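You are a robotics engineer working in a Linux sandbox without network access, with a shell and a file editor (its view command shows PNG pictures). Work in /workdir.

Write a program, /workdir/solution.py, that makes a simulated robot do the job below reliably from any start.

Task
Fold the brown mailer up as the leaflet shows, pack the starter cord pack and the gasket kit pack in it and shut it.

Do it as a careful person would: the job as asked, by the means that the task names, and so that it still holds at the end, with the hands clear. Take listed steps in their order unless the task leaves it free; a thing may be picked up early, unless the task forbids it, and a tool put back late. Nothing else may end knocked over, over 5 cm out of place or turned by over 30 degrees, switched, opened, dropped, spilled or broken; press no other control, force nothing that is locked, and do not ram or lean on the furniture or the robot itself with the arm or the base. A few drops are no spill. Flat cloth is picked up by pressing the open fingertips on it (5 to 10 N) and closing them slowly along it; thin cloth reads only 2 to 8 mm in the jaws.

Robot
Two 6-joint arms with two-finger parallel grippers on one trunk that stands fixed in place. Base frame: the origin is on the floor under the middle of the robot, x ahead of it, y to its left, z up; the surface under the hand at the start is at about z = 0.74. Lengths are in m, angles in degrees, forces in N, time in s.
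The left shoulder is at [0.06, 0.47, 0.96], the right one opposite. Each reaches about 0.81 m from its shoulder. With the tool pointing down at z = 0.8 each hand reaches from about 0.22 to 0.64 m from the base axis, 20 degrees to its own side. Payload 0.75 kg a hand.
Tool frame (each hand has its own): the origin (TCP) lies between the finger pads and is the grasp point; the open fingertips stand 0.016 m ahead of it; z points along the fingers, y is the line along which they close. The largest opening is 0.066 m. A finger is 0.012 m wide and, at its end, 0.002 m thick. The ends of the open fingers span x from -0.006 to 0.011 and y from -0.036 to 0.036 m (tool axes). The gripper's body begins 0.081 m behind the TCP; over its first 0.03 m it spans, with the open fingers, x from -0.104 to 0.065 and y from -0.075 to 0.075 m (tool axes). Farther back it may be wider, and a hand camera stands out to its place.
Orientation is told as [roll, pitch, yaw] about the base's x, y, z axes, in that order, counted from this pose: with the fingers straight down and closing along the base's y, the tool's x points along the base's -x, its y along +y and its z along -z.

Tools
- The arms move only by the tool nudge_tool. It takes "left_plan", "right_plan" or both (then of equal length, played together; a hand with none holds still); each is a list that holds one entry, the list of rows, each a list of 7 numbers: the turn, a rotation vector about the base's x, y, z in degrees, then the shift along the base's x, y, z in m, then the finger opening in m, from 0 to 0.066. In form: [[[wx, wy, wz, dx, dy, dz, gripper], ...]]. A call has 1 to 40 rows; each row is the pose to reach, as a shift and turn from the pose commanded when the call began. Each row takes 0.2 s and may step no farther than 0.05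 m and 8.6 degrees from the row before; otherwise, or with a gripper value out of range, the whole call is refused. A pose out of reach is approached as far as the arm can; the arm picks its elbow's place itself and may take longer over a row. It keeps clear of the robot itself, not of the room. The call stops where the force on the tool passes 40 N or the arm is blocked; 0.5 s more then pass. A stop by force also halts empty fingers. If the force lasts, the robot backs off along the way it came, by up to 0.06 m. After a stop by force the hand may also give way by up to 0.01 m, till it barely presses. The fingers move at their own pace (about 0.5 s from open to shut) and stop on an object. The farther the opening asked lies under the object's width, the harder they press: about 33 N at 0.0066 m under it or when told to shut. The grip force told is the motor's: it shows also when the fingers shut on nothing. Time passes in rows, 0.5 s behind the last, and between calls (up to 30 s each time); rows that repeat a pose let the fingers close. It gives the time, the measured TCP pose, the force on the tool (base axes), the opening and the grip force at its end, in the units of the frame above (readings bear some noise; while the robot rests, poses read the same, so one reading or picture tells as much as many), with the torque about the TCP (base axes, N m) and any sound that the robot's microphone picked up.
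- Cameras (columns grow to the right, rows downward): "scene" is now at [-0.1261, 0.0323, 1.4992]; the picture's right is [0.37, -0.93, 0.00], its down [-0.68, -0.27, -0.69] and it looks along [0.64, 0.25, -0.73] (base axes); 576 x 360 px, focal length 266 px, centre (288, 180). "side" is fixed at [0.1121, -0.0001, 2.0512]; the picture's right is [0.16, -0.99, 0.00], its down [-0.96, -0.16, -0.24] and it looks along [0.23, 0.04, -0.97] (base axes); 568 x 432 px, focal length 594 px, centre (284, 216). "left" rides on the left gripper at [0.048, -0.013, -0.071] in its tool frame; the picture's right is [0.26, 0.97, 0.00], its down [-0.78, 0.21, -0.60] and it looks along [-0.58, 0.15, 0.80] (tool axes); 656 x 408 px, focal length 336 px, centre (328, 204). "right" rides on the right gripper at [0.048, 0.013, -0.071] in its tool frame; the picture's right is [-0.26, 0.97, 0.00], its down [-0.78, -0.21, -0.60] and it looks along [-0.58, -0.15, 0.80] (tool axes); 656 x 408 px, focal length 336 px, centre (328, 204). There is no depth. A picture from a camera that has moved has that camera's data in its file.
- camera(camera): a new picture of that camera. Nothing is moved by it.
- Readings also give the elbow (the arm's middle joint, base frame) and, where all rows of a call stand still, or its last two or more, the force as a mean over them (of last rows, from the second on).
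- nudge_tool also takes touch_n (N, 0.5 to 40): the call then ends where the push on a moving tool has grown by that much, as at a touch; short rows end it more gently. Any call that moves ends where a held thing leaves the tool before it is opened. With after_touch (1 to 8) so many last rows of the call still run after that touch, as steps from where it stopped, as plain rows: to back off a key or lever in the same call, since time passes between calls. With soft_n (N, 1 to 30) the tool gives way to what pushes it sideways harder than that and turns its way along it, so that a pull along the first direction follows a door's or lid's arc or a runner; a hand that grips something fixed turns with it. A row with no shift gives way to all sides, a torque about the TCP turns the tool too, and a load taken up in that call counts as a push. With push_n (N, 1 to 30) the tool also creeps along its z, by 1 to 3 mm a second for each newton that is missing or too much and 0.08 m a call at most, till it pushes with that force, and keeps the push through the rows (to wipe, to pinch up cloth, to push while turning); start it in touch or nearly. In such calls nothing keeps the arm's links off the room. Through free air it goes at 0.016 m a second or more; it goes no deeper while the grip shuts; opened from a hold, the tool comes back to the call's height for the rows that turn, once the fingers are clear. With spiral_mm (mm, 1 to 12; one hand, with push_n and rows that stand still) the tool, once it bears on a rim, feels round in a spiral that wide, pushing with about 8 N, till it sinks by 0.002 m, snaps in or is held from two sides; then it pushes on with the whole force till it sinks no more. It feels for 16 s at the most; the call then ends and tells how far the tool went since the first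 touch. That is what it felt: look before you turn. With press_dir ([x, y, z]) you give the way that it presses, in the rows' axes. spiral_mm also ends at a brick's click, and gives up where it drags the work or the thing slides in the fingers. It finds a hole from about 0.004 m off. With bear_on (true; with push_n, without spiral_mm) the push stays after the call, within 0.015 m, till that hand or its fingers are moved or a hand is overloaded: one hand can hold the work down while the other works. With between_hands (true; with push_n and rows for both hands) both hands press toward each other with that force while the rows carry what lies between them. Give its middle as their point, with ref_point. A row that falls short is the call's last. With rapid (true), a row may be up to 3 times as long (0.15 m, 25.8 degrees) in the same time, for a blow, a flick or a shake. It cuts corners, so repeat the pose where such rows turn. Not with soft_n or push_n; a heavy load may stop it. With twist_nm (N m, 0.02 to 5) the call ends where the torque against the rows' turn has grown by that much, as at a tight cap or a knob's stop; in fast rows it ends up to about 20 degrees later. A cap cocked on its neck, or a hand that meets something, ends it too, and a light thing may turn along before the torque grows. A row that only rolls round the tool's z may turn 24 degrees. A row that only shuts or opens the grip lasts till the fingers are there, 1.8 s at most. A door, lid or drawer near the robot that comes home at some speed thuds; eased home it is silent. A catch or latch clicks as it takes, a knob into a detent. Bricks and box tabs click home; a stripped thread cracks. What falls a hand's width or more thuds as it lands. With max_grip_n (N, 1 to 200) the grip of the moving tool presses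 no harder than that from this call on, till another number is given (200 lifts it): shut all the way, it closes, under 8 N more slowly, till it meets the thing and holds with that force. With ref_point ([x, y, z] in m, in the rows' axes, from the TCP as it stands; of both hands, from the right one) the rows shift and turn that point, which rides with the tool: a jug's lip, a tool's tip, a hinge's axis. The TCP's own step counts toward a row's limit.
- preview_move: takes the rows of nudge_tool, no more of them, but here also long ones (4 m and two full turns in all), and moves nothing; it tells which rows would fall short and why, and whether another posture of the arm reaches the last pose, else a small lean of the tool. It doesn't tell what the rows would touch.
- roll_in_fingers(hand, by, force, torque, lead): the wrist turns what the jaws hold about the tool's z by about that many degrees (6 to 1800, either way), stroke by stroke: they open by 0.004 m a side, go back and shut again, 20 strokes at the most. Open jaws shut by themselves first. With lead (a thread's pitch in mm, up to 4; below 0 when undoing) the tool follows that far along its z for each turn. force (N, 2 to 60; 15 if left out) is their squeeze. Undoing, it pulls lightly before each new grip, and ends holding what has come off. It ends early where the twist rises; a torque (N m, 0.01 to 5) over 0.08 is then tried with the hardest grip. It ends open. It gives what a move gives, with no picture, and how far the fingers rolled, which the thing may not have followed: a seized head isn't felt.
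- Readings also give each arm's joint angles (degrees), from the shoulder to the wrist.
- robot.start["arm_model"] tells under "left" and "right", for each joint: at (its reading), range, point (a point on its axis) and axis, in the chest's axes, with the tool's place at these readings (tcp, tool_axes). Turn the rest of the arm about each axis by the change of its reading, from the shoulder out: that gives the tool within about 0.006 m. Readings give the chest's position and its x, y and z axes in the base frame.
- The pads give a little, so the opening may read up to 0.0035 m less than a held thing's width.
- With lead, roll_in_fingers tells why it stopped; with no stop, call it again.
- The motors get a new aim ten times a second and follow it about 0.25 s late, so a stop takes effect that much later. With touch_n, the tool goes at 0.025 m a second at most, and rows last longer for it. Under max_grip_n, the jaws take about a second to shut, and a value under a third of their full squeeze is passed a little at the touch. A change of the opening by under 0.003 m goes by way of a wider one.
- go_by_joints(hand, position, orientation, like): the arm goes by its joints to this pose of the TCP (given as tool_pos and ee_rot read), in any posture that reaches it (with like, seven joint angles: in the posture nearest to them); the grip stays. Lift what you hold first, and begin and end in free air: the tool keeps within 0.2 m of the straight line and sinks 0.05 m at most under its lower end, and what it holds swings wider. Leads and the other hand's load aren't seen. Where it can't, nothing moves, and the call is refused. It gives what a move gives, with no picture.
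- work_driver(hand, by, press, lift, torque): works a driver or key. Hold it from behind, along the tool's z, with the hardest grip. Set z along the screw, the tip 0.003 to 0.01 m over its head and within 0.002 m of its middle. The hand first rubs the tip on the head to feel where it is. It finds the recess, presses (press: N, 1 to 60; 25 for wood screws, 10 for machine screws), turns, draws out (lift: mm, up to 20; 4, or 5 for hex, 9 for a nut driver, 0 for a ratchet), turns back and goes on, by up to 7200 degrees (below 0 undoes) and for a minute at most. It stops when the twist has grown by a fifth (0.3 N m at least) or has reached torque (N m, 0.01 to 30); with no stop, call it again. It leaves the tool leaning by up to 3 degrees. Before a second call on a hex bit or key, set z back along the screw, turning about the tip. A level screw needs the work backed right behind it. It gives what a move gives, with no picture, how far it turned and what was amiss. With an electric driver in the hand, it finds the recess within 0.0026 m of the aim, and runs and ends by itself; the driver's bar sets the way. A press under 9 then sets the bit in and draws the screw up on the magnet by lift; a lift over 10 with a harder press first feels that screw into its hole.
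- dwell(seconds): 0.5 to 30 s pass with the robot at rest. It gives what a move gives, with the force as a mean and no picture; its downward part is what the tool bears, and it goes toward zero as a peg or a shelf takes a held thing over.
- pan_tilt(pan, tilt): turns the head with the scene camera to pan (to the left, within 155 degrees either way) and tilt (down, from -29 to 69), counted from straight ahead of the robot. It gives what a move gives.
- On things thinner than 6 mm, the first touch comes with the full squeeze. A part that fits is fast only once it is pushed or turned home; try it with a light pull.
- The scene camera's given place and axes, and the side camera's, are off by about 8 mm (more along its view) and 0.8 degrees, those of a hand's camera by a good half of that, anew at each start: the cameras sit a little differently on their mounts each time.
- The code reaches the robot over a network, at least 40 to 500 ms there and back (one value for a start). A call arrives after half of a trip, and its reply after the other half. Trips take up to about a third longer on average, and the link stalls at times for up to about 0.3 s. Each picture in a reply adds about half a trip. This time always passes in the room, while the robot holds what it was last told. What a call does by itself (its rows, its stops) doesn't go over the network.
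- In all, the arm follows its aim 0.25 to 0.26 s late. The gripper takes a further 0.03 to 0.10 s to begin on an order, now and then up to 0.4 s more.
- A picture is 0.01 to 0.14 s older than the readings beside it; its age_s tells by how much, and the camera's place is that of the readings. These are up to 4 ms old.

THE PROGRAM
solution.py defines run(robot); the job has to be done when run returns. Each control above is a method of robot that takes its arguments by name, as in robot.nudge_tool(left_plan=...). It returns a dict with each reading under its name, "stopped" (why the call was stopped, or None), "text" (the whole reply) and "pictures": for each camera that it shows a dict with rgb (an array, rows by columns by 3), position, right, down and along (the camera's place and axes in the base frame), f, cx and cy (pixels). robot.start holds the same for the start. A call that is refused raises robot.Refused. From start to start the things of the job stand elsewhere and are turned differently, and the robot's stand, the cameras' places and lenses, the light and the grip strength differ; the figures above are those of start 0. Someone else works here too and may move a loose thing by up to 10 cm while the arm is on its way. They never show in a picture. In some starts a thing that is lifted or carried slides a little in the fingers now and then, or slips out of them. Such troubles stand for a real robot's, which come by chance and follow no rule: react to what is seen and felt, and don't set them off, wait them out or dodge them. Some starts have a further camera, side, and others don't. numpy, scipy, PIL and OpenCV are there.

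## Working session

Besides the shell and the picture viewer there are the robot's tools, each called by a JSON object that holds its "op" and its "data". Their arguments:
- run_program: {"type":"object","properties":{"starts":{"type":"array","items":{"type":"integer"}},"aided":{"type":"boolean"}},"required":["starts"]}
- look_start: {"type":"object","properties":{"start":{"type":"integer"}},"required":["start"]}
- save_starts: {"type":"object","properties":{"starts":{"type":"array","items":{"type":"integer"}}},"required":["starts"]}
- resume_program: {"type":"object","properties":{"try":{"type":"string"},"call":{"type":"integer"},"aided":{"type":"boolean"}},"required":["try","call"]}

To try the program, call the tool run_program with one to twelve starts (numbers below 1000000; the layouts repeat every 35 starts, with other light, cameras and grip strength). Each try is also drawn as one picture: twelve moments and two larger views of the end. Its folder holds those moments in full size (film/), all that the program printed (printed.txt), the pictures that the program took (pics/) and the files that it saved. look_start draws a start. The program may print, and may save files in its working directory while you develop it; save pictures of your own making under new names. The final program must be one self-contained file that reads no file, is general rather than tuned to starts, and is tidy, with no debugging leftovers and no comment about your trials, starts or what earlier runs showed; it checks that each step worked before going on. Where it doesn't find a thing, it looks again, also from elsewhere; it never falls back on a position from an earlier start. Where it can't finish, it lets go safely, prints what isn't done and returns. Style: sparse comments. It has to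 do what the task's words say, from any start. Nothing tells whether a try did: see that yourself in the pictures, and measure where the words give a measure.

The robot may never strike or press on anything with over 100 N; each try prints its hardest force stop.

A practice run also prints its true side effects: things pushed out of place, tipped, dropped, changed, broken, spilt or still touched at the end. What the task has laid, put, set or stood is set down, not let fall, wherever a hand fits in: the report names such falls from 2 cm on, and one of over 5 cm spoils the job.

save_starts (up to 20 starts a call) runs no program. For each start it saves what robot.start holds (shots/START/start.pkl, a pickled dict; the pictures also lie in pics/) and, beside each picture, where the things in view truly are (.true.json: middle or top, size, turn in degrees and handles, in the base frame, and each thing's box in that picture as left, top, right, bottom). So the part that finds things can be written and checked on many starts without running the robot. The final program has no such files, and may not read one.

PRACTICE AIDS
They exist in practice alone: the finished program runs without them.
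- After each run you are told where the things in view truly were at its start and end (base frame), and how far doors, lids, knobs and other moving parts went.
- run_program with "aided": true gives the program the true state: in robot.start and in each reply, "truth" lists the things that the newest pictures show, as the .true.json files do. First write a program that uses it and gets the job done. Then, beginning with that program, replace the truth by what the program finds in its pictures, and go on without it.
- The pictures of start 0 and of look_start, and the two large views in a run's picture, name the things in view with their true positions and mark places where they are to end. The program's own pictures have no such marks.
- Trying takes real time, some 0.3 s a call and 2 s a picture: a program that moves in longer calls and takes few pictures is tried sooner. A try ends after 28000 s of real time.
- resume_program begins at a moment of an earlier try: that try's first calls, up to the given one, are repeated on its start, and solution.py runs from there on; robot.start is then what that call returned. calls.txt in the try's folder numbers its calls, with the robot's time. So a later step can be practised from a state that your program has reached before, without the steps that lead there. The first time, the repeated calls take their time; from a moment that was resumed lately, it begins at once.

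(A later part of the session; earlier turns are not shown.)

{"op": "run_program", "data": {"starts": [3511,3517,3531,3532,3534,7011,7015,7017,7002,7004,7007,7009], "aided": true}}

```text
start 3511: the program ran to its end; ended at 1091 s after 536 calls; force stops 0; side effects: none; picture: runs/073_start3511/film.png
truly, at the start (base frame, m): brown mailer middle [0.375, 0.126, 0.741], turned -129.0 degrees; starter cord pack middle [0.436, 0.475, 0.749], turned 180.0 degrees; brown mailer inside top [0.378, 0.124, 0.743], turned -129.0 degrees; gasket kit pack middle [0.459, -0.276, 0.749], turned -50.0 degrees; brown mailer right wall top middle [0.274, 0.003, 0.741], turned to 0.0 degrees (shut 90.0, open 0.0); brown mailer right inner wall middle [0.252, -0.024, 0.741], turned to 0.0 degrees (shut 90.0, open 0.0); brown mailer right outer wall middle [0.296, 0.03, 0.741], turned to -0.0 degrees (shut 90.0, open 0.0); brown mailer right back ear middle [0.37, -0.017, 0.741], turned to 0.0 degrees (shut 90.0, open 0.0); brown mailer left front ear middle [0.381, 0.27, 0.741], turned to -0.0 degrees (shut 90.0, open 0.0); brown mailer right front ear middle [0.236, 0.092, 0.741], turned to -0.0 degrees (shut 90.0, open 0.0); brown mailer left outer wall middle [0.455, 0.223, 0.741], turned to -0.0 degrees (shut 90.0, open 0.0); brown mailer front wall middle [0.308, 0.182, 0.741], turned to 0.0 degrees (shut 90.0, open 0.0); brown mailer right lid wing middle [0.444, -0.066, 0.741], turned to 0.0 degrees (shut 90.0, open 0.0); brown mailer left wall top middle [0.477, 0.25, 0.741], turned to 0.0 degrees (shut 90.0, open 0.0); brown mailer left inner wall middle [0.498, 0.277, 0.741], turned to 0.0 degrees (shut 90.0, open 0.0); brown mailer back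 wall middle [0.444, 0.071, 0.741], turned to -0.0 degrees (shut 90.0, open 0.0)
truly, at the end (base frame, m): brown mailer middle [0.401, 0.0, 0.741], turned -90.0 degrees; starter cord pack middle [0.405, 0.034, 0.752], turned 0.0 degrees; gasket kit pack middle [0.407, -0.03, 0.752], turned 0.0 degrees; brown mailer left wall top middle [0.401, 0.09, 0.805], turned to 80.4 degrees (shut 90.0, open 0.0); brown mailer right wall top middle [0.401, -0.091, 0.805], turned to 80.1 degrees (shut 90.0, open 0.0); brown mailer left front ear middle [0.367, 0.09, 0.773], turned to 89.5 degrees (shut 90.0, open 0.0); brown mailer left outer wall middle [0.401, 0.093, 0.773], turned to 89.6 degrees (shut 90.0, open 0.0); brown mailer right front ear middle [0.367, -0.091, 0.773], turned to 89.5 degrees (shut 90.0, open 0.0); brown mailer left lid wing middle [0.402, 0.082, 0.779], turned to 89.0 degrees (shut 90.0, open 0.0); brown mailer left inner wall middle [0.401, 0.086, 0.775], turned to 98.9 degrees (shut 90.0, open 0.0); brown mailer right outer wall middle [0.401, -0.094, 0.773], turned to 89.6 degrees (shut 90.0, open 0.0); brown mailer right inner wall middle [0.401, -0.087, 0.775], turned to 99.1 degrees (shut 90.0, open 0.0); brown mailer left back ear middle [0.432, 0.09, 0.771], turned to 89.5 degrees (shut 90.0, open 0.0); brown mailer right back ear middle [0.432, -0.091, 0.771], turned to 89.5 degrees (shut 90.0, open 0.0); brown mailer lid middle [0.402, 0.0, 0.802], turned to 91.9 degrees (shut 90.0, open 0.0); brown mailer front wall middle [0.342, 0.0, 0.773], turned to 86.0 degrees (shut 90.0, open 0.0)
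truly, parts that move: brown mailer right wall top turns from 90 (shut) to 0 (open) degrees: 0 at the start, 0 to 96.1 on the way, 80.1 at the end; brown mailer right inner wall turns from 90 (shut) to 0 (open) degrees: 0 at the start, 0 to 109.8 on the way, 99.1 at the end; brown mailer right outer wall turns from 90 (shut) to 0 (open) degrees: -0 at the start, -0 to 90.4 on the way, 89.6 at the end; brown mailer right back ear turns from 90 (shut) to 0 (open) degrees: 0 at the start, -25 to 154.9 on the way, 89.5 at the end; brown mailer left front ear turns from 90 (shut) to 0 (open) degrees: -0 at the start, -25.4 to 153.4 on the way, 89.5 at the end; brown mailer right front ear turns from 90 (shut) to 0 (open) degrees: -0 at the start, -19.8 to 152 on the way, 89.5 at the end; brown mailer left outer wall turns from 90 (shut) to 0 (open) degrees: -0 at the start, -0 to 90 on the way, 89.6 at the end; brown mailer front wall turns from 90 (shut) to 0 (open) degrees: 0 at the start, 0 to 145.1 on the way, 86 at the end

start 3517: the program ran to its end; ended at 1074 s after 534 calls; force stops 1, the hardest at 40 N; side effects: none; picture: runs/073_start3517/film.png
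truly, at the start (base frame, m): brown mailer middle [0.292, -0.048, 0.741], turned -87.0 degrees; starter cord pack middle [0.353, 0.34, 0.749], turned 175.0 degrees; brown mailer inside top [0.296, -0.048, 0.743], turned -87.0 degrees; gasket kit pack middle [0.443, -0.237, 0.749], turned -179.0 degrees; brown mailer right back ear middle [0.385, -0.158, 0.741], turned to 0.0 degrees (shut 90.0, open 0.0); brown mailer right lid wing middle [0.473, -0.143, 0.741], turned to 0.0 degrees (shut 90.0, open 0.0); brown mailer right outer wall middle [0.299, -0.173, 0.741], turned to -0.0 degrees (shut 90.0, open 0.0); brown mailer back wall middle [0.38, -0.043, 0.741], turned to -0.0 degrees (shut 90.0, open 0.0); brown mailer right wall top middle [0.301, -0.207, 0.741], turned to 0.0 degrees (shut 90.0, open 0.0); brown mailer lid middle [0.466, -0.038, 0.741], turned to -0.0 degrees (shut 90.0, open 0.0); brown mailer right inner wall middle [0.303, -0.242, 0.741], turned to 0.0 degrees (shut 90.0, open 0.0); brown mailer left back ear middle [0.372, 0.072, 0.741], turned to 0.0 degrees (shut 90.0, open 0.0); brown mailer left inner wall middle [0.281, 0.146, 0.741], turned to 0.0 degrees (shut 90.0, open 0.0); brown mailer left wall top middle [0.283, 0.112, 0.741], turned to 0.0 degrees (shut 90.0, open 0.0); brown mailer left lid wing middle [0.461, 0.067, 0.741], turned to 0.0 degrees (shut 90.0, open 0.0); brown mailer left outer wall middle [0.285, 0.077, 0.741], turned to -0.0 degrees (shut 90.0, open 0.0)
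truly, at the end (base frame, m): brown mailer middle [0.394, 0.003, 0.741], turned -92.0 degrees; starter cord pack middle [0.399, 0.037, 0.752], turned 177.0 degrees; brown mailer inside top [0.398, 0.003, 0.743], turned -92.0 degrees; brown mailer left wall top middle [0.398, 0.093, 0.805], turned to 80.1 degrees (shut 90.0, open 0.0); brown mailer right wall top middle [0.391, -0.087, 0.805], turned to 80.2 degrees (shut 90.0, open 0.0); brown mailer left front ear middle [0.364, 0.094, 0.773], turned to 89.5 degrees (shut 90.0, open 0.0); brown mailer left outer wall middle [0.398, 0.096, 0.773], turned to 89.6 degrees (shut 90.0, open 0.0); brown mailer right outer wall middle [0.39, -0.09, 0.773], turned to 89.6 degrees (shut 90.0, open 0.0); brown mailer right front ear middle [0.357, -0.086, 0.773], turned to 89.5 degrees (shut 90.0, open 0.0); brown mailer left lid wing middle [0.4, 0.085, 0.779], turned to 89.0 degrees (shut 90.0, open 0.0); brown mailer left inner wall middle [0.398, 0.089, 0.775], turned to 99.1 degrees (shut 90.0, open 0.0); brown mailer right lid wing middle [0.393, -0.079, 0.779], turned to 89.0 degrees (shut 90.0, open 0.0); brown mailer right inner wall middle [0.391, -0.083, 0.775], turned to 99.1 degrees (shut 90.0, open 0.0); brown mailer right back ear middle [0.422, -0.088, 0.772], turned to 89.5 degrees (shut 90.0, open 0.0); brown mailer left back ear middle [0.429, 0.092, 0.772], turned to 89.5 degrees (shut 90.0, open 0.0); brown mailer lid middle [0.396, 0.003, 0.802], turned to 92.6 degrees (shut 90.0, open 0.0)
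truly, parts that move: brown mailer right back ear turns from 90 (shut) to 0 (open) degrees: 0 at the start, -22.8 to 155.8 on the way, 89.5 at the end; brown mailer right lid wing turns from 90 (shut) to 0 (open) degrees: 0 at the start, 0 to 100.5 on the way, 89 at the end; brown mailer right outer wall turns from 90 (shut) to 0 (open) degrees: -0 at the start, -0 to 90.4 on the way, 89.6 at the end; brown mailer back wall turns from 90 (shut) to 0 (open) degrees: -0 at the start, -0 to 146 on the way, 89.8 at the end; brown mailer right wall top turns from 90 (shut) to 0 (open) degrees: 0 at the start, -0.2 to 97.3 on the way, 80.2 at the end; brown mailer lid turns from 90 (shut) to 0 (open) degrees: -0 at the start, -1.2 to 92.6 on the way, 92.6 at the end; brown mailer right inner wall turns from 90 (shut) to 0 (open) degrees: 0 at the start, -0.1 to 112.7 on the way, 99.1 at the end; brown mailer left back ear turns from 90 (shut) to 0 (open) degrees: 0 at the start, -25.8 to 153.6 on the way, 89.5 at the end

start 3531: the program ran to its end; ended at 1087 s after 547 calls; force stops 3, the hardest at 40 N; side effects: none; picture: runs/073_start3531/film.png
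truly, at the start (base frame, m): brown mailer middle [0.253, 0.016, 0.741], turned -73.0 degrees; starter cord pack middle [0.307, 0.353, 0.749], turned -42.0 degrees; brown mailer inside top [0.257, 0.017, 0.743], turned -73.0 degrees; gasket kit pack middle [0.477, -0.286, 0.749], turned 38.0 degrees; brown mailer left lid wing middle [0.39, 0.167, 0.741], turned to 0.0 degrees (shut 90.0, open 0.0); brown mailer left back ear middle [0.303, 0.151, 0.741], turned to 0.0 degrees (shut 90.0, open 0.0); brown mailer right back ear middle [0.369, -0.069, 0.741], turned to 0.0 degrees (shut 90.0, open 0.0); brown mailer right outer wall middle [0.289, -0.103, 0.741], turned to -0.0 degrees (shut 90.0, open 0.0); brown mailer right wall top middle [0.299, -0.137, 0.741], turned to 0.0 degrees (shut 90.0, open 0.0); brown mailer right inner wall middle [0.309, -0.17, 0.741], turned to 0.0 degrees (shut 90.0, open 0.0); brown mailer tuck flap middle [0.5, 0.09, 0.741], turned to -0.0 degrees (shut 90.0, open 0.0); brown mailer lid middle [0.42, 0.066, 0.741], turned to -0.0 degrees (shut 90.0, open 0.0); brown mailer right lid wing middle [0.451, -0.034, 0.741], turned to 0.0 degrees (shut 90.0, open 0.0); brown mailer left inner wall middle [0.197, 0.202, 0.741], turned to 0.0 degrees (shut 90.0, open 0.0); brown mailer right front ear middle [0.203, -0.119, 0.741], turned to -0.0 degrees (shut 90.0, open 0.0); brown mailer back wall middle [0.338, 0.042, 0.741], turned to -0.0 degrees (shut 90.0, open 0.0)
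truly, at the end (base frame, m): brown mailer middle [0.393, 0.001, 0.741], turned -91.0 degrees; starter cord pack middle [0.398, 0.034, 0.752], turned 179.0 degrees; gasket kit pack middle [0.398, -0.031, 0.752], turned 178.0 degrees; brown mailer left wall top middle [0.395, 0.092, 0.805], turned to 80.2 degrees (shut 90.0, open 0.0); brown mailer right wall top middle [0.392, -0.089, 0.805], turned to 80.3 degrees (shut 90.0, open 0.0); brown mailer left front ear middle [0.361, 0.092, 0.773], turned to 89.5 degrees (shut 90.0, open 0.0); brown mailer left outer wall middle [0.395, 0.095, 0.773], turned to 89.6 degrees (shut 90.0, open 0.0); brown mailer left lid wing middle [0.398, 0.084, 0.779], turned to 89.0 degrees (shut 90.0, open 0.0); brown mailer right front ear middle [0.358, -0.088, 0.773], turned to 89.5 degrees (shut 90.0, open 0.0); brown mailer left inner wall middle [0.395, 0.088, 0.775], turned to 99.1 degrees (shut 90.0, open 0.0); brown mailer right outer wall middle [0.391, -0.092, 0.773], turned to 89.6 degrees (shut 90.0, open 0.0); brown mailer right inner wall middle [0.392, -0.085, 0.775], turned to 99.0 degrees (shut 90.0, open 0.0); brown mailer left back ear middle [0.427, 0.091, 0.772], turned to 89.5 degrees (shut 90.0, open 0.0); brown mailer right back ear middle [0.423, -0.089, 0.772], turned to 89.5 degrees (shut 90.0, open 0.0); brown mailer lid middle [0.395, 0.001, 0.802], turned to 92.8 degrees (shut 90.0, open 0.0); brown mailer front wall middle [0.335, 0.002, 0.773], turned to 85.7 degrees (shut 90.0, open 0.0)
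truly, parts that move: brown mailer left lid wing turns from 90 (shut) to 0 (open) degrees: 0 at the start, -0.4 to 96.9 on the way, 89 at the end; brown mailer left back ear turns from 90 (shut) to 0 (open) degrees: 0 at the start, -26.1 to 154.7 on the way, 89.5 at the end; brown mailer right back ear turns from 90 (shut) to 0 (open) degrees: 0 at the start, -22.8 to 153.5 on the way, 89.5 at the end; brown mailer right outer wall turns from 90 (shut) to 0 (open) degrees: -0 at the start, -0 to 90.4 on the way, 89.6 at the end; brown mailer right wall top turns from 90 (shut) to 0 (open) degrees: 0 at the start, 0 to 97.2 on the way, 80.3 at the end; brown mailer right inner wall turns from 90 (shut) to 0 (open) degrees: 0 at the start, -0.1 to 112.2 on the way, 99 at the end; brown mailer tuck flap turns from 90 (shut) to 0 (open) degrees: -0 at the start, -0 to 104.5 on the way, 86.5 at the end; brown mailer lid turns from 90 (shut) to 0 (open) degrees: -0 at the start, -0.8 to 92.9 on the way, 92.8 at the end

start 3532: the program ran to its end; ended at 1130 s after 560 calls; force stops 1, the hardest at 40 N; side effects: none; picture: runs/073_start3532/film.png
truly, at the start (base frame, m): brown mailer middle [0.381, -0.068, 0.741], turned -107.0 degrees; starter cord pack middle [0.585, 0.338, 0.749], turned -153.0 degrees; brown mailer inside top [0.385, -0.069, 0.743], turned -107.0 degrees; gasket kit pack middle [0.435, -0.305, 0.749], turned 108.0 degrees; brown mailer right back ear middle [0.431, -0.203, 0.741], turned to 0.0 degrees (shut 90.0, open 0.0); brown mailer left front ear middle [0.331, 0.067, 0.741], turned to -0.0 degrees (shut 90.0, open 0.0); brown mailer right inner wall middle [0.325, -0.254, 0.741], turned to 0.0 degrees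 (shut 90.0, open 0.0); brown mailer right wall top middle [0.335, -0.221, 0.741], turned to 0.0 degrees (shut 90.0, open 0.0); brown mailer left wall top middle [0.427, 0.085, 0.741], turned to 0.0 degrees (shut 90.0, open 0.0); brown mailer left outer wall middle [0.417, 0.052, 0.741], turned to -0.0 degrees (shut 90.0, open 0.0); brown mailer right outer wall middle [0.345, -0.187, 0.741], turned to -0.0 degrees (shut 90.0, open 0.0); brown mailer right lid wing middle [0.518, -0.219, 0.741], turned to 0.0 degrees (shut 90.0, open 0.0); brown mailer left inner wall middle [0.437, 0.118, 0.741], turned to 0.0 degrees (shut 90.0, open 0.0); brown mailer front wall middle [0.297, -0.042, 0.741], turned to 0.0 degrees (shut 90.0, open 0.0); brown mailer left back ear middle [0.497, 0.017, 0.741], turned to 0.0 degrees (shut 90.0, open 0.0); brown mailer back wall middle [0.465, -0.093, 0.741], turned to -0.0 degrees (shut 90.0, open 0.0)
truly, at the end (base frame, m): brown mailer middle [0.401, 0.002, 0.741], turned -90.0 degrees; starter cord pack middle [0.404, 0.035, 0.752], turned -180.0 degrees; brown mailer inside top [0.405, 0.002, 0.743], turned -90.0 degrees; gasket kit pack middle [0.405, -0.03, 0.752], turned 180.0 degrees; brown mailer left wall top middle [0.4, 0.093, 0.805], turned to 79.3 degrees (shut 90.0, open 0.0); brown mailer right wall top middle [0.401, -0.088, 0.805], turned to 79.4 degrees (shut 90.0, open 0.0); brown mailer left front ear middle [0.366, 0.092, 0.774], turned to 89.5 degrees (shut 90.0, open 0.0); brown mailer left outer wall middle [0.4, 0.096, 0.773], turned to 89.6 degrees (shut 90.0, open 0.0); brown mailer right front ear middle [0.367, -0.088, 0.774], turned to 89.5 degrees (shut 90.0, open 0.0); brown mailer left lid wing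 middle [0.405, 0.085, 0.779], turned to 89.0 degrees (shut 90.0, open 0.0); brown mailer left inner wall middle [0.4, 0.089, 0.775], turned to 99.9 degrees (shut 90.0, open 0.0); brown mailer right outer wall middle [0.401, -0.091, 0.773], turned to 89.6 degrees (shut 90.0, open 0.0); brown mailer right inner wall middle [0.401, -0.084, 0.775], turned to 99.9 degrees (shut 90.0, open 0.0); brown mailer right lid wing middle [0.405, -0.08, 0.779], turned to 89.0 degrees (shut 90.0, open 0.0); brown mailer left back ear middle [0.433, 0.093, 0.772], turned to 89.5 degrees (shut 90.0, open 0.0); brown mailer right back ear middle [0.434, -0.088, 0.772], turned to 89.5 degrees (shut 90.0, open 0.0)
truly, parts that move: brown mailer right back ear turns from 90 (shut) to 0 (open) degrees: 0 at the start, -20.1 to 155.5 on the way, 89.5 at the end; brown mailer left front ear turns from 90 (shut) to 0 (open) degrees: -0 at the start, -24.2 to 151.5 on the way, 89.5 at the end; brown mailer right inner wall turns from 90 (shut) to 0 (open) degrees: 0 at the start, 0 to 109.2 on the way, 99.9 at the end; brown mailer right wall top turns from 90 (shut) to 0 (open) degrees: 0 at the start, 0 to 87.8 on the way, 79.4 at the end; brown mailer left wall top turns from 90 (shut) to 0 (open) degrees: 0 at the start, -1.2 to 86.4 on the way, 79.3 at the end; brown mailer left outer wall turns from 90 (shut) to 0 (open) degrees: -0 at the start, -0 to 90.4 on the way, 89.6 at the end; brown mailer right outer wall turns from 90 (shut) to 0 (open) degrees: -0 at the start, -0 to 90.2 on the way, 89.6 at the end; brown mailer right lid wing turns from 90 (shut) to 0 (open) degrees: 0 at the start, -1.2 to 98 on the way, 89 at the end

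start 3534: the program ran to its end; ended at 1198 s after 537 calls; force stops 0; side effects: none; picture: runs/073_start3534/film.png
truly, at the start (base frame, m): brown mailer middle [0.282, 0.046, 0.741], turned -113.0 degrees; starter cord pack middle [0.517, 0.321, 0.749], turned -3.0 degrees; brown mailer inside top [0.286, 0.044, 0.743], turned -113.0 degrees; gasket kit pack middle [0.509, -0.209, 0.749], turned 61.0 degrees; brown mailer left inner wall middle [0.357, 0.225, 0.741], turned to 0.0 degrees (shut 90.0, open 0.0); brown mailer left wall top middle [0.344, 0.193, 0.741], turned to 0.0 degrees (shut 90.0, open 0.0); brown mailer left outer wall middle [0.33, 0.161, 0.741], turned to -0.0 degrees (shut 90.0, open 0.0); brown mailer left back ear middle [0.406, 0.118, 0.741], turned to 0.0 degrees (shut 90.0, open 0.0); brown mailer left front ear middle [0.246, 0.185, 0.741], turned to -0.0 degrees (shut 90.0, open 0.0); brown mailer right back ear middle [0.318, -0.094, 0.741], turned to 0.0 degrees (shut 90.0, open 0.0); brown mailer right outer wall middle [0.234, -0.07, 0.741], turned to -0.0 degrees (shut 90.0, open 0.0); brown mailer right wall top middle [0.221, -0.102, 0.741], turned to 0.0 degrees (shut 90.0, open 0.0); brown mailer right inner wall middle [0.208, -0.134, 0.741], turned to 0.0 degrees (shut 90.0, open 0.0); brown mailer back wall middle [0.364, 0.012, 0.741], turned to -0.0 degrees (shut 90.0, open 0.0); brown mailer right lid wing middle [0.403, -0.119, 0.741], turned to 0.0 degrees (shut 90.0, open 0.0); brown mailer right front ear middle [0.158, -0.027, 0.741], turned to -0.0 degrees (shut 90.0, open 0.0)
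truly, at the end (base frame, m): brown mailer middle [0.403, -0.001, 0.741], turned -89.0 degrees; starter cord pack middle [0.405, 0.033, 0.752], turned 0.0 degrees; brown mailer inside top [0.407, -0.001, 0.743], turned -89.0 degrees; gasket kit pack middle [0.408, -0.033, 0.752], turned -180.0 degrees; brown mailer right wall top middle [0.403, -0.091, 0.805], turned to 80.9 degrees (shut 90.0, open 0.0); brown mailer left wall top middle [0.402, 0.089, 0.805], turned to 79.9 degrees (shut 90.0, open 0.0); brown mailer right front ear middle [0.37, -0.091, 0.773], turned to 89.5 degrees (shut 90.0, open 0.0); brown mailer right outer wall middle [0.403, -0.094, 0.773], turned to 89.6 degrees (shut 90.0, open 0.0); brown mailer right lid wing middle [0.405, -0.083, 0.779], turned to 89.0 degrees (shut 90.0, open 0.0); brown mailer right inner wall middle [0.403, -0.087, 0.775], turned to 98.3 degrees (shut 90.0, open 0.0); brown mailer left front ear middle [0.368, 0.089, 0.773], turned to 89.5 degrees (shut 90.0, open 0.0); brown mailer left outer wall middle [0.402, 0.093, 0.773], turned to 89.6 degrees (shut 90.0, open 0.0); brown mailer left lid wing middle [0.404, 0.082, 0.779], turned to 89.0 degrees (shut 90.0, open 0.0); brown mailer left inner wall middle [0.402, 0.086, 0.775], turned to 99.3 degrees (shut 90.0, open 0.0); brown mailer left back ear middle [0.433, 0.09, 0.772], turned to 89.5 degrees (shut 90.0, open 0.0); brown mailer lid middle [0.404, -0.001, 0.802], turned to 92.3 degrees (shut 90.0, open 0.0)
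truly, parts that move: brown mailer left inner wall turns from 90 (shut) to 0 (open) degrees: 0 at the start, -0.2 to 112.1 on the way, 99.3 at the end; brown mailer left wall top turns from 90 (shut) to 0 (open) degrees: 0 at the start, -1.6 to 97.4 on the way, 79.9 at the end; brown mailer left outer wall turns from 90 (shut) to 0 (open) degrees: -0 at the start, -0 to 90.4 on the way, 89.6 at the end; brown mailer left back ear turns from 90 (shut) to 0 (open) degrees: 0 at the start, -23 to 155.7 on the way, 89.5 at the end; brown mailer left front ear turns from 90 (shut) to 0 (open) degrees: -0 at the start, -26.1 to 153.4 on the way, 89.5 at the end; brown mailer right back ear turns from 90 (shut) to 0 (open) degrees: 0 at the start, -25.6 to 155.1 on the way, 89.5 at the end; brown mailer right outer wall turns from 90 (shut) to 0 (open) degrees: -0 at the start, -0 to 90.4 on the way, 89.6 at the end; brown mailer right wall top turns from 90 (shut) to 0 (open) degrees: 0 at the start, 0 to 97.8 on the way, 80.9 at the end

start 7011: the program ran to its end; ended at 1115 s after 535 calls; force stops 0; side effects: none; picture: runs/073_start7011/film.png
truly, at the start (base frame, m): brown mailer middle [0.375, 0.126, 0.741], turned -129.0 degrees; starter cord pack middle [0.436, 0.475, 0.749], turned 180.0 degrees; brown mailer inside top [0.378, 0.124, 0.743], turned -129.0 degrees; gasket kit pack middle [0.459, -0.276, 0.749], turned -50.0 degrees; brown mailer left inner wall middle [0.498, 0.277, 0.741], turned to 0.0 degrees (shut 90.0, open 0.0); brown mailer left wall top middle [0.477, 0.25, 0.741], turned to 0.0 degrees (shut 90.0, open 0.0); brown mailer left outer wall middle [0.455, 0.223, 0.741], turned to -0.0 degrees (shut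 90.0, open 0.0); brown mailer left front ear middle [0.381, 0.27, 0.741], turned to -0.0 degrees (shut 90.0, open 0.0); brown mailer right inner wall middle [0.252, -0.024, 0.741], turned to 0.0 degrees (shut 90.0, open 0.0); brown mailer right wall top middle [0.274, 0.003, 0.741], turned to 0.0 degrees (shut 90.0, open 0.0); brown mailer left back ear middle [0.515, 0.16, 0.741], turned to 0.0 degrees (shut 90.0, open 0.0); brown mailer right outer wall middle [0.296, 0.03, 0.741], turned to -0.0 degrees (shut 90.0, open 0.0); brown mailer right back ear middle [0.37, -0.017, 0.741], turned to 0.0 degrees (shut 90.0, open 0.0); brown mailer right lid wing middle [0.444, -0.066, 0.741], turned to 0.0 degrees (shut 90.0, open 0.0); brown mailer right front ear middle [0.236, 0.092, 0.741], turned to -0.0 degrees (shut 90.0, open 0.0); brown mailer front wall middle [0.308, 0.182, 0.741], turned to 0.0 degrees (shut 90.0, open 0.0)
truly, at the end (base frame, m): brown mailer middle [0.395, 0.003, 0.741], turned -90.0 degrees; starter cord pack middle [0.398, 0.037, 0.752], turned 1.0 degrees; brown mailer inside top [0.399, 0.003, 0.743], turned -90.0 degrees; gasket kit pack middle [0.401, -0.027, 0.752], turned 0.0 degrees; brown mailer left wall top middle [0.395, 0.093, 0.805], turned to 80.0 degrees (shut 90.0, open 0.0); brown mailer right wall top middle [0.394, -0.087, 0.805], turned to 79.9 degrees (shut 90.0, open 0.0); brown mailer left front ear middle [0.361, 0.093, 0.773], turned to 89.5 degrees (shut 90.0, open 0.0); brown mailer left outer wall middle [0.395, 0.097, 0.773], turned to 89.6 degrees (shut 90.0, open 0.0); brown mailer left lid wing middle [0.396, 0.086, 0.779], turned to 89.0 degrees (shut 90.0, open 0.0); brown mailer left inner wall middle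 [0.395, 0.09, 0.775], turned to 99.2 degrees (shut 90.0, open 0.0); brown mailer right front ear middle [0.361, -0.087, 0.773], turned to 89.5 degrees (shut 90.0, open 0.0); brown mailer right outer wall middle [0.394, -0.09, 0.773], turned to 89.6 degrees (shut 90.0, open 0.0); brown mailer left back ear middle [0.426, 0.093, 0.771], turned to 89.5 degrees (shut 90.0, open 0.0); brown mailer right lid wing middle [0.396, -0.079, 0.779], turned to 89.0 degrees (shut 90.0, open 0.0); brown mailer right inner wall middle [0.394, -0.083, 0.775], turned to 99.4 degrees (shut 90.0, open 0.0); brown mailer right back ear middle [0.425, -0.087, 0.771], turned to 89.5 degrees (shut 90.0, open 0.0)
truly, parts that move: brown mailer left inner wall turns from 90 (shut) to 0 (open) degrees: 0 at the start, -0.1 to 110.5 on the way, 99.2 at the end; brown mailer left wall top turns from 90 (shut) to 0 (open) degrees: 0 at the start, -0.1 to 97.6 on the way, 80 at the end; brown mailer left outer wall turns from 90 (shut) to 0 (open) degrees: -0 at the start, -0 to 90.4 on the way, 89.6 at the end; brown mailer left front ear turns from 90 (shut) to 0 (open) degrees: -0 at the start, -25.7 to 152.3 on the way, 89.5 at the end; brown mailer right inner wall turns from 90 (shut) to 0 (open) degrees: 0 at the start, -0.2 to 112.1 on the way, 99.4 at the end; brown mailer right wall top turns from 90 (shut) to 0 (open) degrees: 0 at the start, -0.2 to 97.2 on the way, 79.9 at the end; brown mailer left back ear turns from 90 (shut) to 0 (open) degrees: 0 at the start, -22.3 to 155.9 on the way, 89.5 at the end; brown mailer right outer wall turns from 90 (shut) to 0 (open) degrees: -0 at the start, -0 to 90.4 on the way, 89.6 at the end

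start 7015: the program ran to its end; ended at 1014 s after 511 calls; force stops 0; side effects: none; picture: runs/073_start7015/film.png
truly, at the start (base frame, m): brown mailer middle [0.295, 0.172, 0.741], turned -102.0 degrees; starter cord pack middle [0.457, 0.436, 0.749], turned -151.0 degrees; brown mailer inside top [0.299, 0.171, 0.743], turned -102.0 degrees; gasket kit pack middle [0.466, -0.096, 0.749], turned 81.0 degrees; brown mailer right wall top middle [0.262, 0.015, 0.741], turned to 0.0 degrees (shut 90.0, open 0.0); brown mailer right outer wall middle [0.269, 0.049, 0.741], turned to -0.0 degrees (shut 90.0, open 0.0); brown mailer right inner wall middle [0.254, -0.018, 0.741], turned to 0.0 degrees (shut 90.0, open 0.0); brown mailer right back ear middle [0.356, 0.041, 0.741], turned to 0.0 degrees (shut 90.0, open 0.0); brown mailer right front ear middle [0.186, 0.077, 0.741], turned to -0.0 degrees (shut 90.0, open 0.0); brown mailer right lid wing middle [0.444, 0.032, 0.741], turned to 0.0 degrees (shut 90.0, open 0.0); brown mailer back wall middle [0.381, 0.153, 0.741], turned to -0.0 degrees (shut 90.0, open 0.0); brown mailer front wall middle [0.209, 0.19, 0.741], turned to 0.0 degrees (shut 90.0, open 0.0); brown mailer left wall top middle [0.328, 0.328, 0.741], turned to 0.0 degrees (shut 90.0, open 0.0); brown mailer left inner wall middle [0.335, 0.362, 0.741], turned to 0.0 degrees (shut 90.0, open 0.0); brown mailer left outer wall middle [0.321, 0.294, 0.741], turned to -0.0 degrees (shut 90.0, open 0.0); brown mailer lid middle [0.466, 0.135, 0.741], turned to -0.0 degrees (shut 90.0, open 0.0)
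truly, at the end (base frame, m): brown mailer middle [0.392, 0.006, 0.741], turned -90.0 degrees; starter cord pack middle [0.395, 0.037, 0.752], turned -180.0 degrees; gasket kit pack middle [0.397, -0.026, 0.752], turned 180.0 degrees; brown mailer left wall top middle [0.392, 0.096, 0.805], turned to 79.7 degrees (shut 90.0, open 0.0); brown mailer right wall top middle [0.392, -0.085, 0.805], turned to 80.3 degrees (shut 90.0, open 0.0); brown mailer left front ear middle [0.358, 0.096, 0.773], turned to 89.5 degrees (shut 90.0, open 0.0); brown mailer left outer wall middle [0.392, 0.099, 0.773], turned to 89.6 degrees (shut 90.0, open 0.0); brown mailer left lid wing middle [0.395, 0.088, 0.779], turned to 89.0 degrees (shut 90.0, open 0.0); brown mailer left inner wall middle [0.392, 0.092, 0.775], turned to 99.6 degrees (shut 90.0, open 0.0); brown mailer left back ear middle [0.424, 0.096, 0.772], turned to 89.5 degrees (shut 90.0, open 0.0); brown mailer right front ear middle [0.358, -0.085, 0.773], turned to 89.5 degrees (shut 90.0, open 0.0); brown mailer right outer wall middle [0.392, -0.088, 0.773], turned to 89.6 degrees (shut 90.0, open 0.0); brown mailer right lid wing middle [0.395, -0.077, 0.779], turned to 89.0 degrees (shut 90.0, open 0.0); brown mailer right inner wall middle [0.392, -0.081, 0.775], turned to 99.0 degrees (shut 90.0, open 0.0); brown mailer lid middle [0.395, 0.006, 0.802], turned to 93.5 degrees (shut 90.0, open 0.0); brown mailer front wall middle [0.333, 0.005, 0.773], turned to 86.1 degrees (shut 90.0, open 0.0)
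truly, parts that move: brown mailer right wall top turns from 90 (shut) to 0 (open) degrees: 0 at the start, -0.1 to 96.3 on the way, 80.3 at the end; brown mailer right outer wall turns from 90 (shut) to 0 (open) degrees: -0 at the start, -0 to 90.4 on the way, 89.6 at the end; brown mailer right inner wall turns from 90 (shut) to 0 (open) degrees: 0 at the start, -0.2 to 110 on the way, 99 at the end; brown mailer right back ear turns from 90 (shut) to 0 (open) degrees: 0 at the start, -24.9 to 153.1 on the way, 89.5 at the end; brown mailer right front ear turns from 90 (shut) to 0 (open) degrees: -0 at the start, -20.5 to 153.3 on the way, 89.5 at the end; brown mailer right lid wing turns from 90 (shut) to 0 (open) degrees: 0 at the start, -0.4 to 101.6 on the way, 89 at the end; brown mailer back wall turns from 90 (shut) to 0 (open) degrees: -0 at the start, -0 to 145.3 on the way, 89 at the end; brown mailer front wall turns from 90 (shut) to 0 (open) degrees: 0 at the start, 0 to 145.4 on the way, 86.1 at the end

start 7017: the program ran to its end; ended at 1213 s after 542 calls; force stops 1, the hardest at 40 N; side effects: none; picture: runs/073_start7017/film.png
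truly, at the start (base frame, m): brown mailer middle [0.292, -0.048, 0.741], turned -87.0 degrees; starter cord pack middle [0.353, 0.34, 0.749], turned 175.0 degrees; brown mailer inside top [0.296, -0.047, 0.743], turned -87.0 degrees; gasket kit pack middle [0.443, -0.236, 0.749], turned -179.0 degrees; brown mailer left inner wall middle [0.281, 0.146, 0.741], turned to 0.0 degrees (shut 90.0, open 0.0); brown mailer left wall top middle [0.283, 0.112, 0.741], turned to 0.0 degrees (shut 90.0, open 0.0); brown mailer left outer wall middle [0.285, 0.077, 0.741], turned to -0.0 degrees (shut 90.0, open 0.0); brown mailer left back ear middle [0.372, 0.072, 0.741], turned to 0.0 degrees (shut 90.0, open 0.0); brown mailer left front ear middle [0.199, 0.062, 0.741], turned to -0.0 degrees (shut 90.0, open 0.0); brown mailer left lid wing middle [0.461, 0.067, 0.741], turned to 0.0 degrees (shut 90.0, open 0.0); brown mailer right outer wall middle [0.299, -0.172, 0.741], turned to -0.0 degrees (shut 90.0, open 0.0); brown mailer right wall top middle [0.301, -0.207, 0.741], turned to 0.0 degrees (shut 90.0, open 0.0); brown mailer back wall middle [0.38, -0.043, 0.741], turned to -0.0 degrees (shut 90.0, open 0.0); brown mailer right back ear middle [0.385, -0.158, 0.741], turned to 0.0 degrees (shut 90.0, open 0.0); brown mailer right inner wall middle [0.303, -0.241, 0.741], turned to 0.0 degrees (shut 90.0, open 0.0); brown mailer right front ear middle [0.212, -0.167, 0.741], turned to -0.0 degrees (shut 90.0, open 0.0)
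truly, at the end (base frame, m): brown mailer middle [0.393, 0.007, 0.741], turned -92.0 degrees; starter cord pack middle [0.396, 0.042, 0.752], turned 178.0 degrees; brown mailer inside top [0.397, 0.007, 0.743], turned -92.0 degrees; gasket kit pack middle [0.396, -0.024, 0.752], turned 178.0 degrees; brown mailer left wall top middle [0.396, 0.097, 0.805], turned to 80.1 degrees (shut 90.0, open 0.0); brown mailer right wall top middle [0.391, -0.083, 0.805], turned to 80.2 degrees (shut 90.0, open 0.0); brown mailer left front ear middle [0.363, 0.098, 0.773], turned to 89.5 degrees (shut 90.0, open 0.0); brown mailer left outer wall middle [0.396, 0.101, 0.773], turned to 89.6 degrees (shut 90.0, open 0.0); brown mailer left lid wing middle [0.398, 0.089, 0.779], turned to 89.0 degrees (shut 90.0, open 0.0); brown mailer right outer wall middle [0.39, -0.086, 0.773], turned to 89.6 degrees (shut 90.0, open 0.0); brown mailer left inner wall middle [0.396, 0.093, 0.775], turned to 99.2 degrees (shut 90.0, open 0.0); brown mailer right front ear middle [0.357, -0.082, 0.773], turned to 89.5 degrees (shut 90.0, open 0.0); brown mailer right lid wing middle [0.393, -0.075, 0.779], turned to 89.0 degrees (shut 90.0, open 0.0); brown mailer right inner wall middle [0.391, -0.079, 0.775], turned to 99.1 degrees (shut 90.0, open 0.0); brown mailer left back ear middle [0.428, 0.096, 0.772], turned to 89.5 degrees (shut 90.0, open 0.0); brown mailer right back ear middle [0.422, -0.084, 0.772], turned to 89.5 degrees (shut 90.0, open 0.0)
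truly, parts that move: brown mailer left inner wall turns from 90 (shut) to 0 (open) degrees: 0 at the start, -0.8 to 110.3 on the way, 99.2 at the end; brown mailer left wall top turns from 90 (shut) to 0 (open) degrees: 0 at the start, -1.1 to 97.6 on the way, 80.1 at the end; brown mailer left outer wall turns from 90 (shut) to 0 (open) degrees: -0 at the start, -0 to 90.2 on the way, 89.6 at the end; brown mailer left back ear turns from 90 (shut) to 0 (open) degrees: 0 at the start, -25.8 to 154.6 on the way, 89.5 at the end; brown mailer left front ear turns from 90 (shut) to 0 (open) degrees: -0 at the start, -20 to 153 on the way, 89.5 at the end; brown mailer left lid wing turns from 90 (shut) to 0 (open) degrees: 0 at the start, -0.1 to 100.9 on the way, 89 at the end; brown mailer right outer wall turns from 90 (shut) to 0 (open) degrees: -0 at the start, -0 to 90.4 on the way, 89.6 at the end; brown mailer right wall top turns from 90 (shut) to 0 (open) degrees: 0 at the start, -1.2 to 97.4 on the way, 80.2 at the end

start 7002: the program ran to its end; ended at 1088 s after 525 calls; force stops 0; side effects: none; picture: runs/073_start7002/film.png
truly, at the start (base frame, m): brown mailer middle [0.338, 0.032, 0.741], turned -91.0 degrees; starter cord pack middle [0.521, 0.374, 0.749], turned -152.0 degrees; brown mailer inside top [0.342, 0.032, 0.743], turned -91.0 degrees; gasket kit pack middle [0.534, -0.236, 0.749], turned 174.0 degrees; brown mailer left inner wall middle [0.343, 0.226, 0.741], turned to 0.0 degrees (shut 90.0, open 0.0); brown mailer left wall top middle [0.342, 0.191, 0.741], turned to 0.0 degrees (shut 90.0, open 0.0); brown mailer left outer wall middle [0.341, 0.157, 0.741], turned to -0.0 degrees (shut 90.0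, open 0.0); brown mailer left back ear middle [0.427, 0.145, 0.741], turned to 0.0 degrees (shut 90.0, open 0.0); brown mailer right front ear middle [0.249, -0.081, 0.741], turned to -0.0 degrees (shut 90.0, open 0.0); brown mailer right outer wall middle [0.335, -0.093, 0.741], turned to -0.0 degrees (shut 90.0, open 0.0); brown mailer left front ear middle [0.254, 0.149, 0.741], turned to -0.0 degrees (shut 90.0, open 0.0); brown mailer right wall top middle [0.334, -0.128, 0.741], turned to 0.0 degrees (shut 90.0, open 0.0); brown mailer front wall middle [0.25, 0.034, 0.741], turned to 0.0 degrees (shut 90.0, open 0.0); brown mailer right inner wall middle [0.334, -0.162, 0.741], turned to 0.0 degrees (shut 90.0, open 0.0); brown mailer left lid wing middle [0.515, 0.133, 0.741], turned to 0.0 degrees (shut 90.0, open 0.0); brown mailer right back ear middle [0.422, -0.085, 0.741], turned to 0.0 degrees (shut 90.0, open 0.0)
truly, at the end (base frame, m): brown mailer middle [0.382, -0.006, 0.741], turned -94.0 degrees; starter cord pack middle [0.386, 0.026, 0.752], turned 176.0 degrees; brown mailer inside top [0.386, -0.006, 0.743], turned -94.0 degrees; gasket kit pack middle [0.384, -0.038, 0.752], turned 176.0 degrees; brown mailer right wall top middle [0.376, -0.096, 0.805], turned to 79.5 degrees (shut 90.0, open 0.0); brown mailer left wall top middle [0.387, 0.084, 0.805], turned to 79.8 degrees (shut 90.0, open 0.0); brown mailer right outer wall middle [0.376, -0.099, 0.773], turned to 89.6 degrees (shut 90.0, open 0.0); brown mailer right lid wing middle [0.38, -0.088, 0.779], turned to 89.0 degrees (shut 90.0, open 0.0); brown mailer right front ear middle [0.342, -0.094, 0.773], turned to 89.5 degrees (shut 90.0, open 0.0); brown mailer right inner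 wall middle [0.376, -0.092, 0.775], turned to 99.7 degrees (shut 90.0, open 0.0); brown mailer left front ear middle [0.354, 0.086, 0.773], turned to 89.5 degrees (shut 90.0, open 0.0); brown mailer left outer wall middle [0.387, 0.087, 0.773], turned to 89.6 degrees (shut 90.0, open 0.0); brown mailer right back ear middle [0.408, -0.098, 0.772], turned to 89.5 degrees (shut 90.0, open 0.0); brown mailer left lid wing middle [0.391, 0.076, 0.779], turned to 89.0 degrees (shut 90.0, open 0.0); brown mailer left inner wall middle [0.387, 0.08, 0.775], turned to 99.4 degrees (shut 90.0, open 0.0); brown mailer left back ear middle [0.419, 0.082, 0.772], turned to 89.5 degrees (shut 90.0, open 0.0)
truly, parts that move: brown mailer left inner wall turns from 90 (shut) to 0 (open) degrees: 0 at the start, -0.1 to 109.4 on the way, 99.4 at the end; brown mailer left wall top turns from 90 (shut) to 0 (open) degrees: 0 at the start, -1.3 to 97 on the way, 79.8 at the end; brown mailer left outer wall turns from 90 (shut) to 0 (open) degrees: -0 at the start, -0 to 90.4 on the way, 89.6 at the end; brown mailer left back ear turns from 90 (shut) to 0 (open) degrees: 0 at the start, -21.3 to 154 on the way, 89.5 at the end; brown mailer right front ear turns from 90 (shut) to 0 (open) degrees: -0 at the start, -20.3 to 153.9 on the way, 89.5 at the end; brown mailer right outer wall turns from 90 (shut) to 0 (open) degrees: -0 at the start, -0 to 90.4 on the way, 89.6 at the end; brown mailer left front ear turns from 90 (shut) to 0 (open) degrees: -0 at the start, -25.5 to 155.6 on the way, 89.5 at the end; brown mailer right wall top turns from 90 (shut) to 0 (open) degrees: 0 at the start, -0.6 to 93.4 on the way, 79.5 at the end

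start 7004: the program ran to its end; ended at 1107 s after 556 calls; force stops 1, the hardest at 40 N; side effects: none; picture: runs/073_start7004/film.png
truly, at the start (base frame, m): brown mailer middle [0.304, -0.021, 0.741], turned -88.0 degrees; starter cord pack middle [0.364, 0.355, 0.749], turned -8.0 degrees; brown mailer inside top [0.308, -0.021, 0.743], turned -88.0 degrees; gasket kit pack middle [0.498, -0.245, 0.749], turned 27.0 degrees; brown mailer right outer wall middle [0.309, -0.146, 0.741], turned to -0.0 degrees (shut 90.0, open 0.0); brown mailer right wall top middle [0.311, -0.181, 0.741], turned to 0.0 degrees (shut 90.0, open 0.0); brown mailer right back ear middle [0.396, -0.132, 0.741], turned to 0.0 degrees (shut 90.0, open 0.0); brown mailer right inner wall middle [0.312, -0.215, 0.741], turned to 0.0 degrees (shut 90.0, open 0.0); brown mailer right front ear middle [0.222, -0.14, 0.741], turned to -0.0 degrees (shut 90.0, open 0.0); brown mailer back wall middle [0.392, -0.017, 0.741], turned to -0.0 degrees (shut 90.0, open 0.0); brown mailer right lid wing middle [0.483, -0.119, 0.741], turned to 0.0 degrees (shut 90.0, open 0.0); brown mailer front wall middle [0.217, -0.025, 0.741], turned to 0.0 degrees (shut 90.0, open 0.0); brown mailer left wall top middle [0.297, 0.139, 0.741], turned to 0.0 degrees (shut 90.0, open 0.0); brown mailer left inner wall middle [0.296, 0.173, 0.741], turned to 0.0 degrees (shut 90.0, open 0.0); brown mailer left outer wall middle [0.299, 0.104, 0.741], turned to -0.0 degrees (shut 90.0, open 0.0); brown mailer lid middle [0.478, -0.014, 0.741], turned to -0.0 degrees (shut 90.0, open 0.0)
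truly, at the end (base frame, m): brown mailer middle [0.395, 0.005, 0.741], turned -93.0 degrees; starter cord pack middle [0.397, 0.04, 0.752], turned -4.0 degrees; brown mailer inside top [0.399, 0.005, 0.743], turned -93.0 degrees; gasket kit pack middle [0.396, -0.026, 0.752], turned 177.0 degrees; brown mailer left wall top middle [0.399, 0.095, 0.805], turned to 80.1 degrees (shut 90.0, open 0.0); brown mailer right wall top middle [0.391, -0.085, 0.805], turned to 80.0 degrees (shut 90.0, open 0.0); brown mailer left front ear middle [0.365, 0.097, 0.773], turned to 89.5 degrees (shut 90.0, open 0.0); brown mailer left outer wall middle [0.399, 0.099, 0.773], turned to 89.6 degrees (shut 90.0, open 0.0); brown mailer right outer wall middle [0.391, -0.088, 0.773], turned to 89.6 degrees (shut 90.0, open 0.0); brown mailer left lid wing middle [0.402, 0.088, 0.779], turned to 89.0 degrees (shut 90.0, open 0.0); brown mailer right front ear middle [0.357, -0.083, 0.773], turned to 89.5 degrees (shut 90.0, open 0.0); brown mailer left inner wall middle [0.399, 0.092, 0.775], turned to 99.1 degrees (shut 90.0, open 0.0); brown mailer right lid wing middle [0.394, -0.077, 0.779], turned to 89.0 degrees (shut 90.0, open 0.0); brown mailer right inner wall middle [0.391, -0.081, 0.775], turned to 99.2 degrees (shut 90.0, open 0.0); brown mailer right back ear middle [0.423, -0.086, 0.772], turned to 89.5 degrees (shut 90.0, open 0.0); brown mailer left back ear middle [0.431, 0.094, 0.772], turned to 89.5 degrees (shut 90.0, open 0.0)
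truly, parts that move: brown mailer right outer wall turns from 90 (shut) to 0 (open) degrees: -0 at the start, -0 to 90.4 on the way, 89.6 at the end; brown mailer right wall top turns from 90 (shut) to 0 (open) degrees: 0 at the start, 0 to 94.9 on the way, 80 at the end; brown mailer right back ear turns from 90 (shut) to 0 (open) degrees: 0 at the start, -20.1 to 152.5 on the way, 89.5 at the end; brown mailer right inner wall turns from 90 (shut) to 0 (open) degrees: 0 at the start, -0.1 to 110.2 on the way, 99.2 at the end; brown mailer right front ear turns from 90 (shut) to 0 (open) degrees: -0 at the start, -25.1 to 151.8 on the way, 89.5 at the end; brown mailer back wall turns from 90 (shut) to 0 (open) degrees: -0 at the start, -0 to 145 on the way, 89.3 at the end; brown mailer right lid wing turns from 90 (shut) to 0 (open) degrees: 0 at the start, 0 to 99.6 on the way, 89 at the end; brown mailer front wall turns from 90 (shut) to 0 (open) degrees: 0 at the start, 0 to 144.8 on the way, 85.8 at the end

start 7007: the program ran to its end; ended at 1056 s after 544 calls; force stops 2, the hardest at 40 N; side effects: none; picture: runs/073_start7007/film.png
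truly, at the start (base frame, m): brown mailer middle [0.306, 0.092, 0.741], turned -128.0 degrees; starter cord pack middle [0.517, 0.406, 0.749], turned 175.0 degrees; brown mailer inside top [0.309, 0.09, 0.743], turned -128.0 degrees; gasket kit pack middle [0.45, -0.306, 0.749], turned 166.0 degrees; brown mailer right back ear middle [0.302, -0.052, 0.741], turned to 0.0 degrees (shut 90.0, open 0.0); brown mailer left front ear middle [0.309, 0.236, 0.741], turned to -0.0 degrees (shut 90.0, open 0.0); brown mailer left outer wall middle [0.384, 0.19, 0.741], turned to -0.0 degrees (shut 90.0, open 0.0); brown mailer front wall middle [0.237, 0.146, 0.741], turned to 0.0 degrees (shut 90.0, open 0.0); brown mailer right outer wall middle [0.228, -0.006, 0.741], turned to -0.0 degrees (shut 90.0, open 0.0); brown mailer right wall top middle [0.207, -0.033, 0.741], turned to 0.0 degrees (shut 90.0, open 0.0); brown mailer right lid wing middle [0.378, -0.099, 0.741], turned to 0.0 degrees (shut 90.0, open 0.0); brown mailer left wall top middle [0.405, 0.217, 0.741], turned to 0.0 degrees (shut 90.0, open 0.0); brown mailer right inner wall middle [0.185, -0.06, 0.741], turned to 0.0 degrees (shut 90.0, open 0.0); brown mailer left inner wall middle [0.426, 0.244, 0.741], turned to 0.0 degrees (shut 90.0, open 0.0); brown mailer back wall middle [0.375, 0.037, 0.741], turned to -0.0 degrees (shut 90.0, open 0.0); brown mailer left back ear middle [0.445, 0.128, 0.741], turned to 0.0 degrees (shut 90.0, open 0.0)
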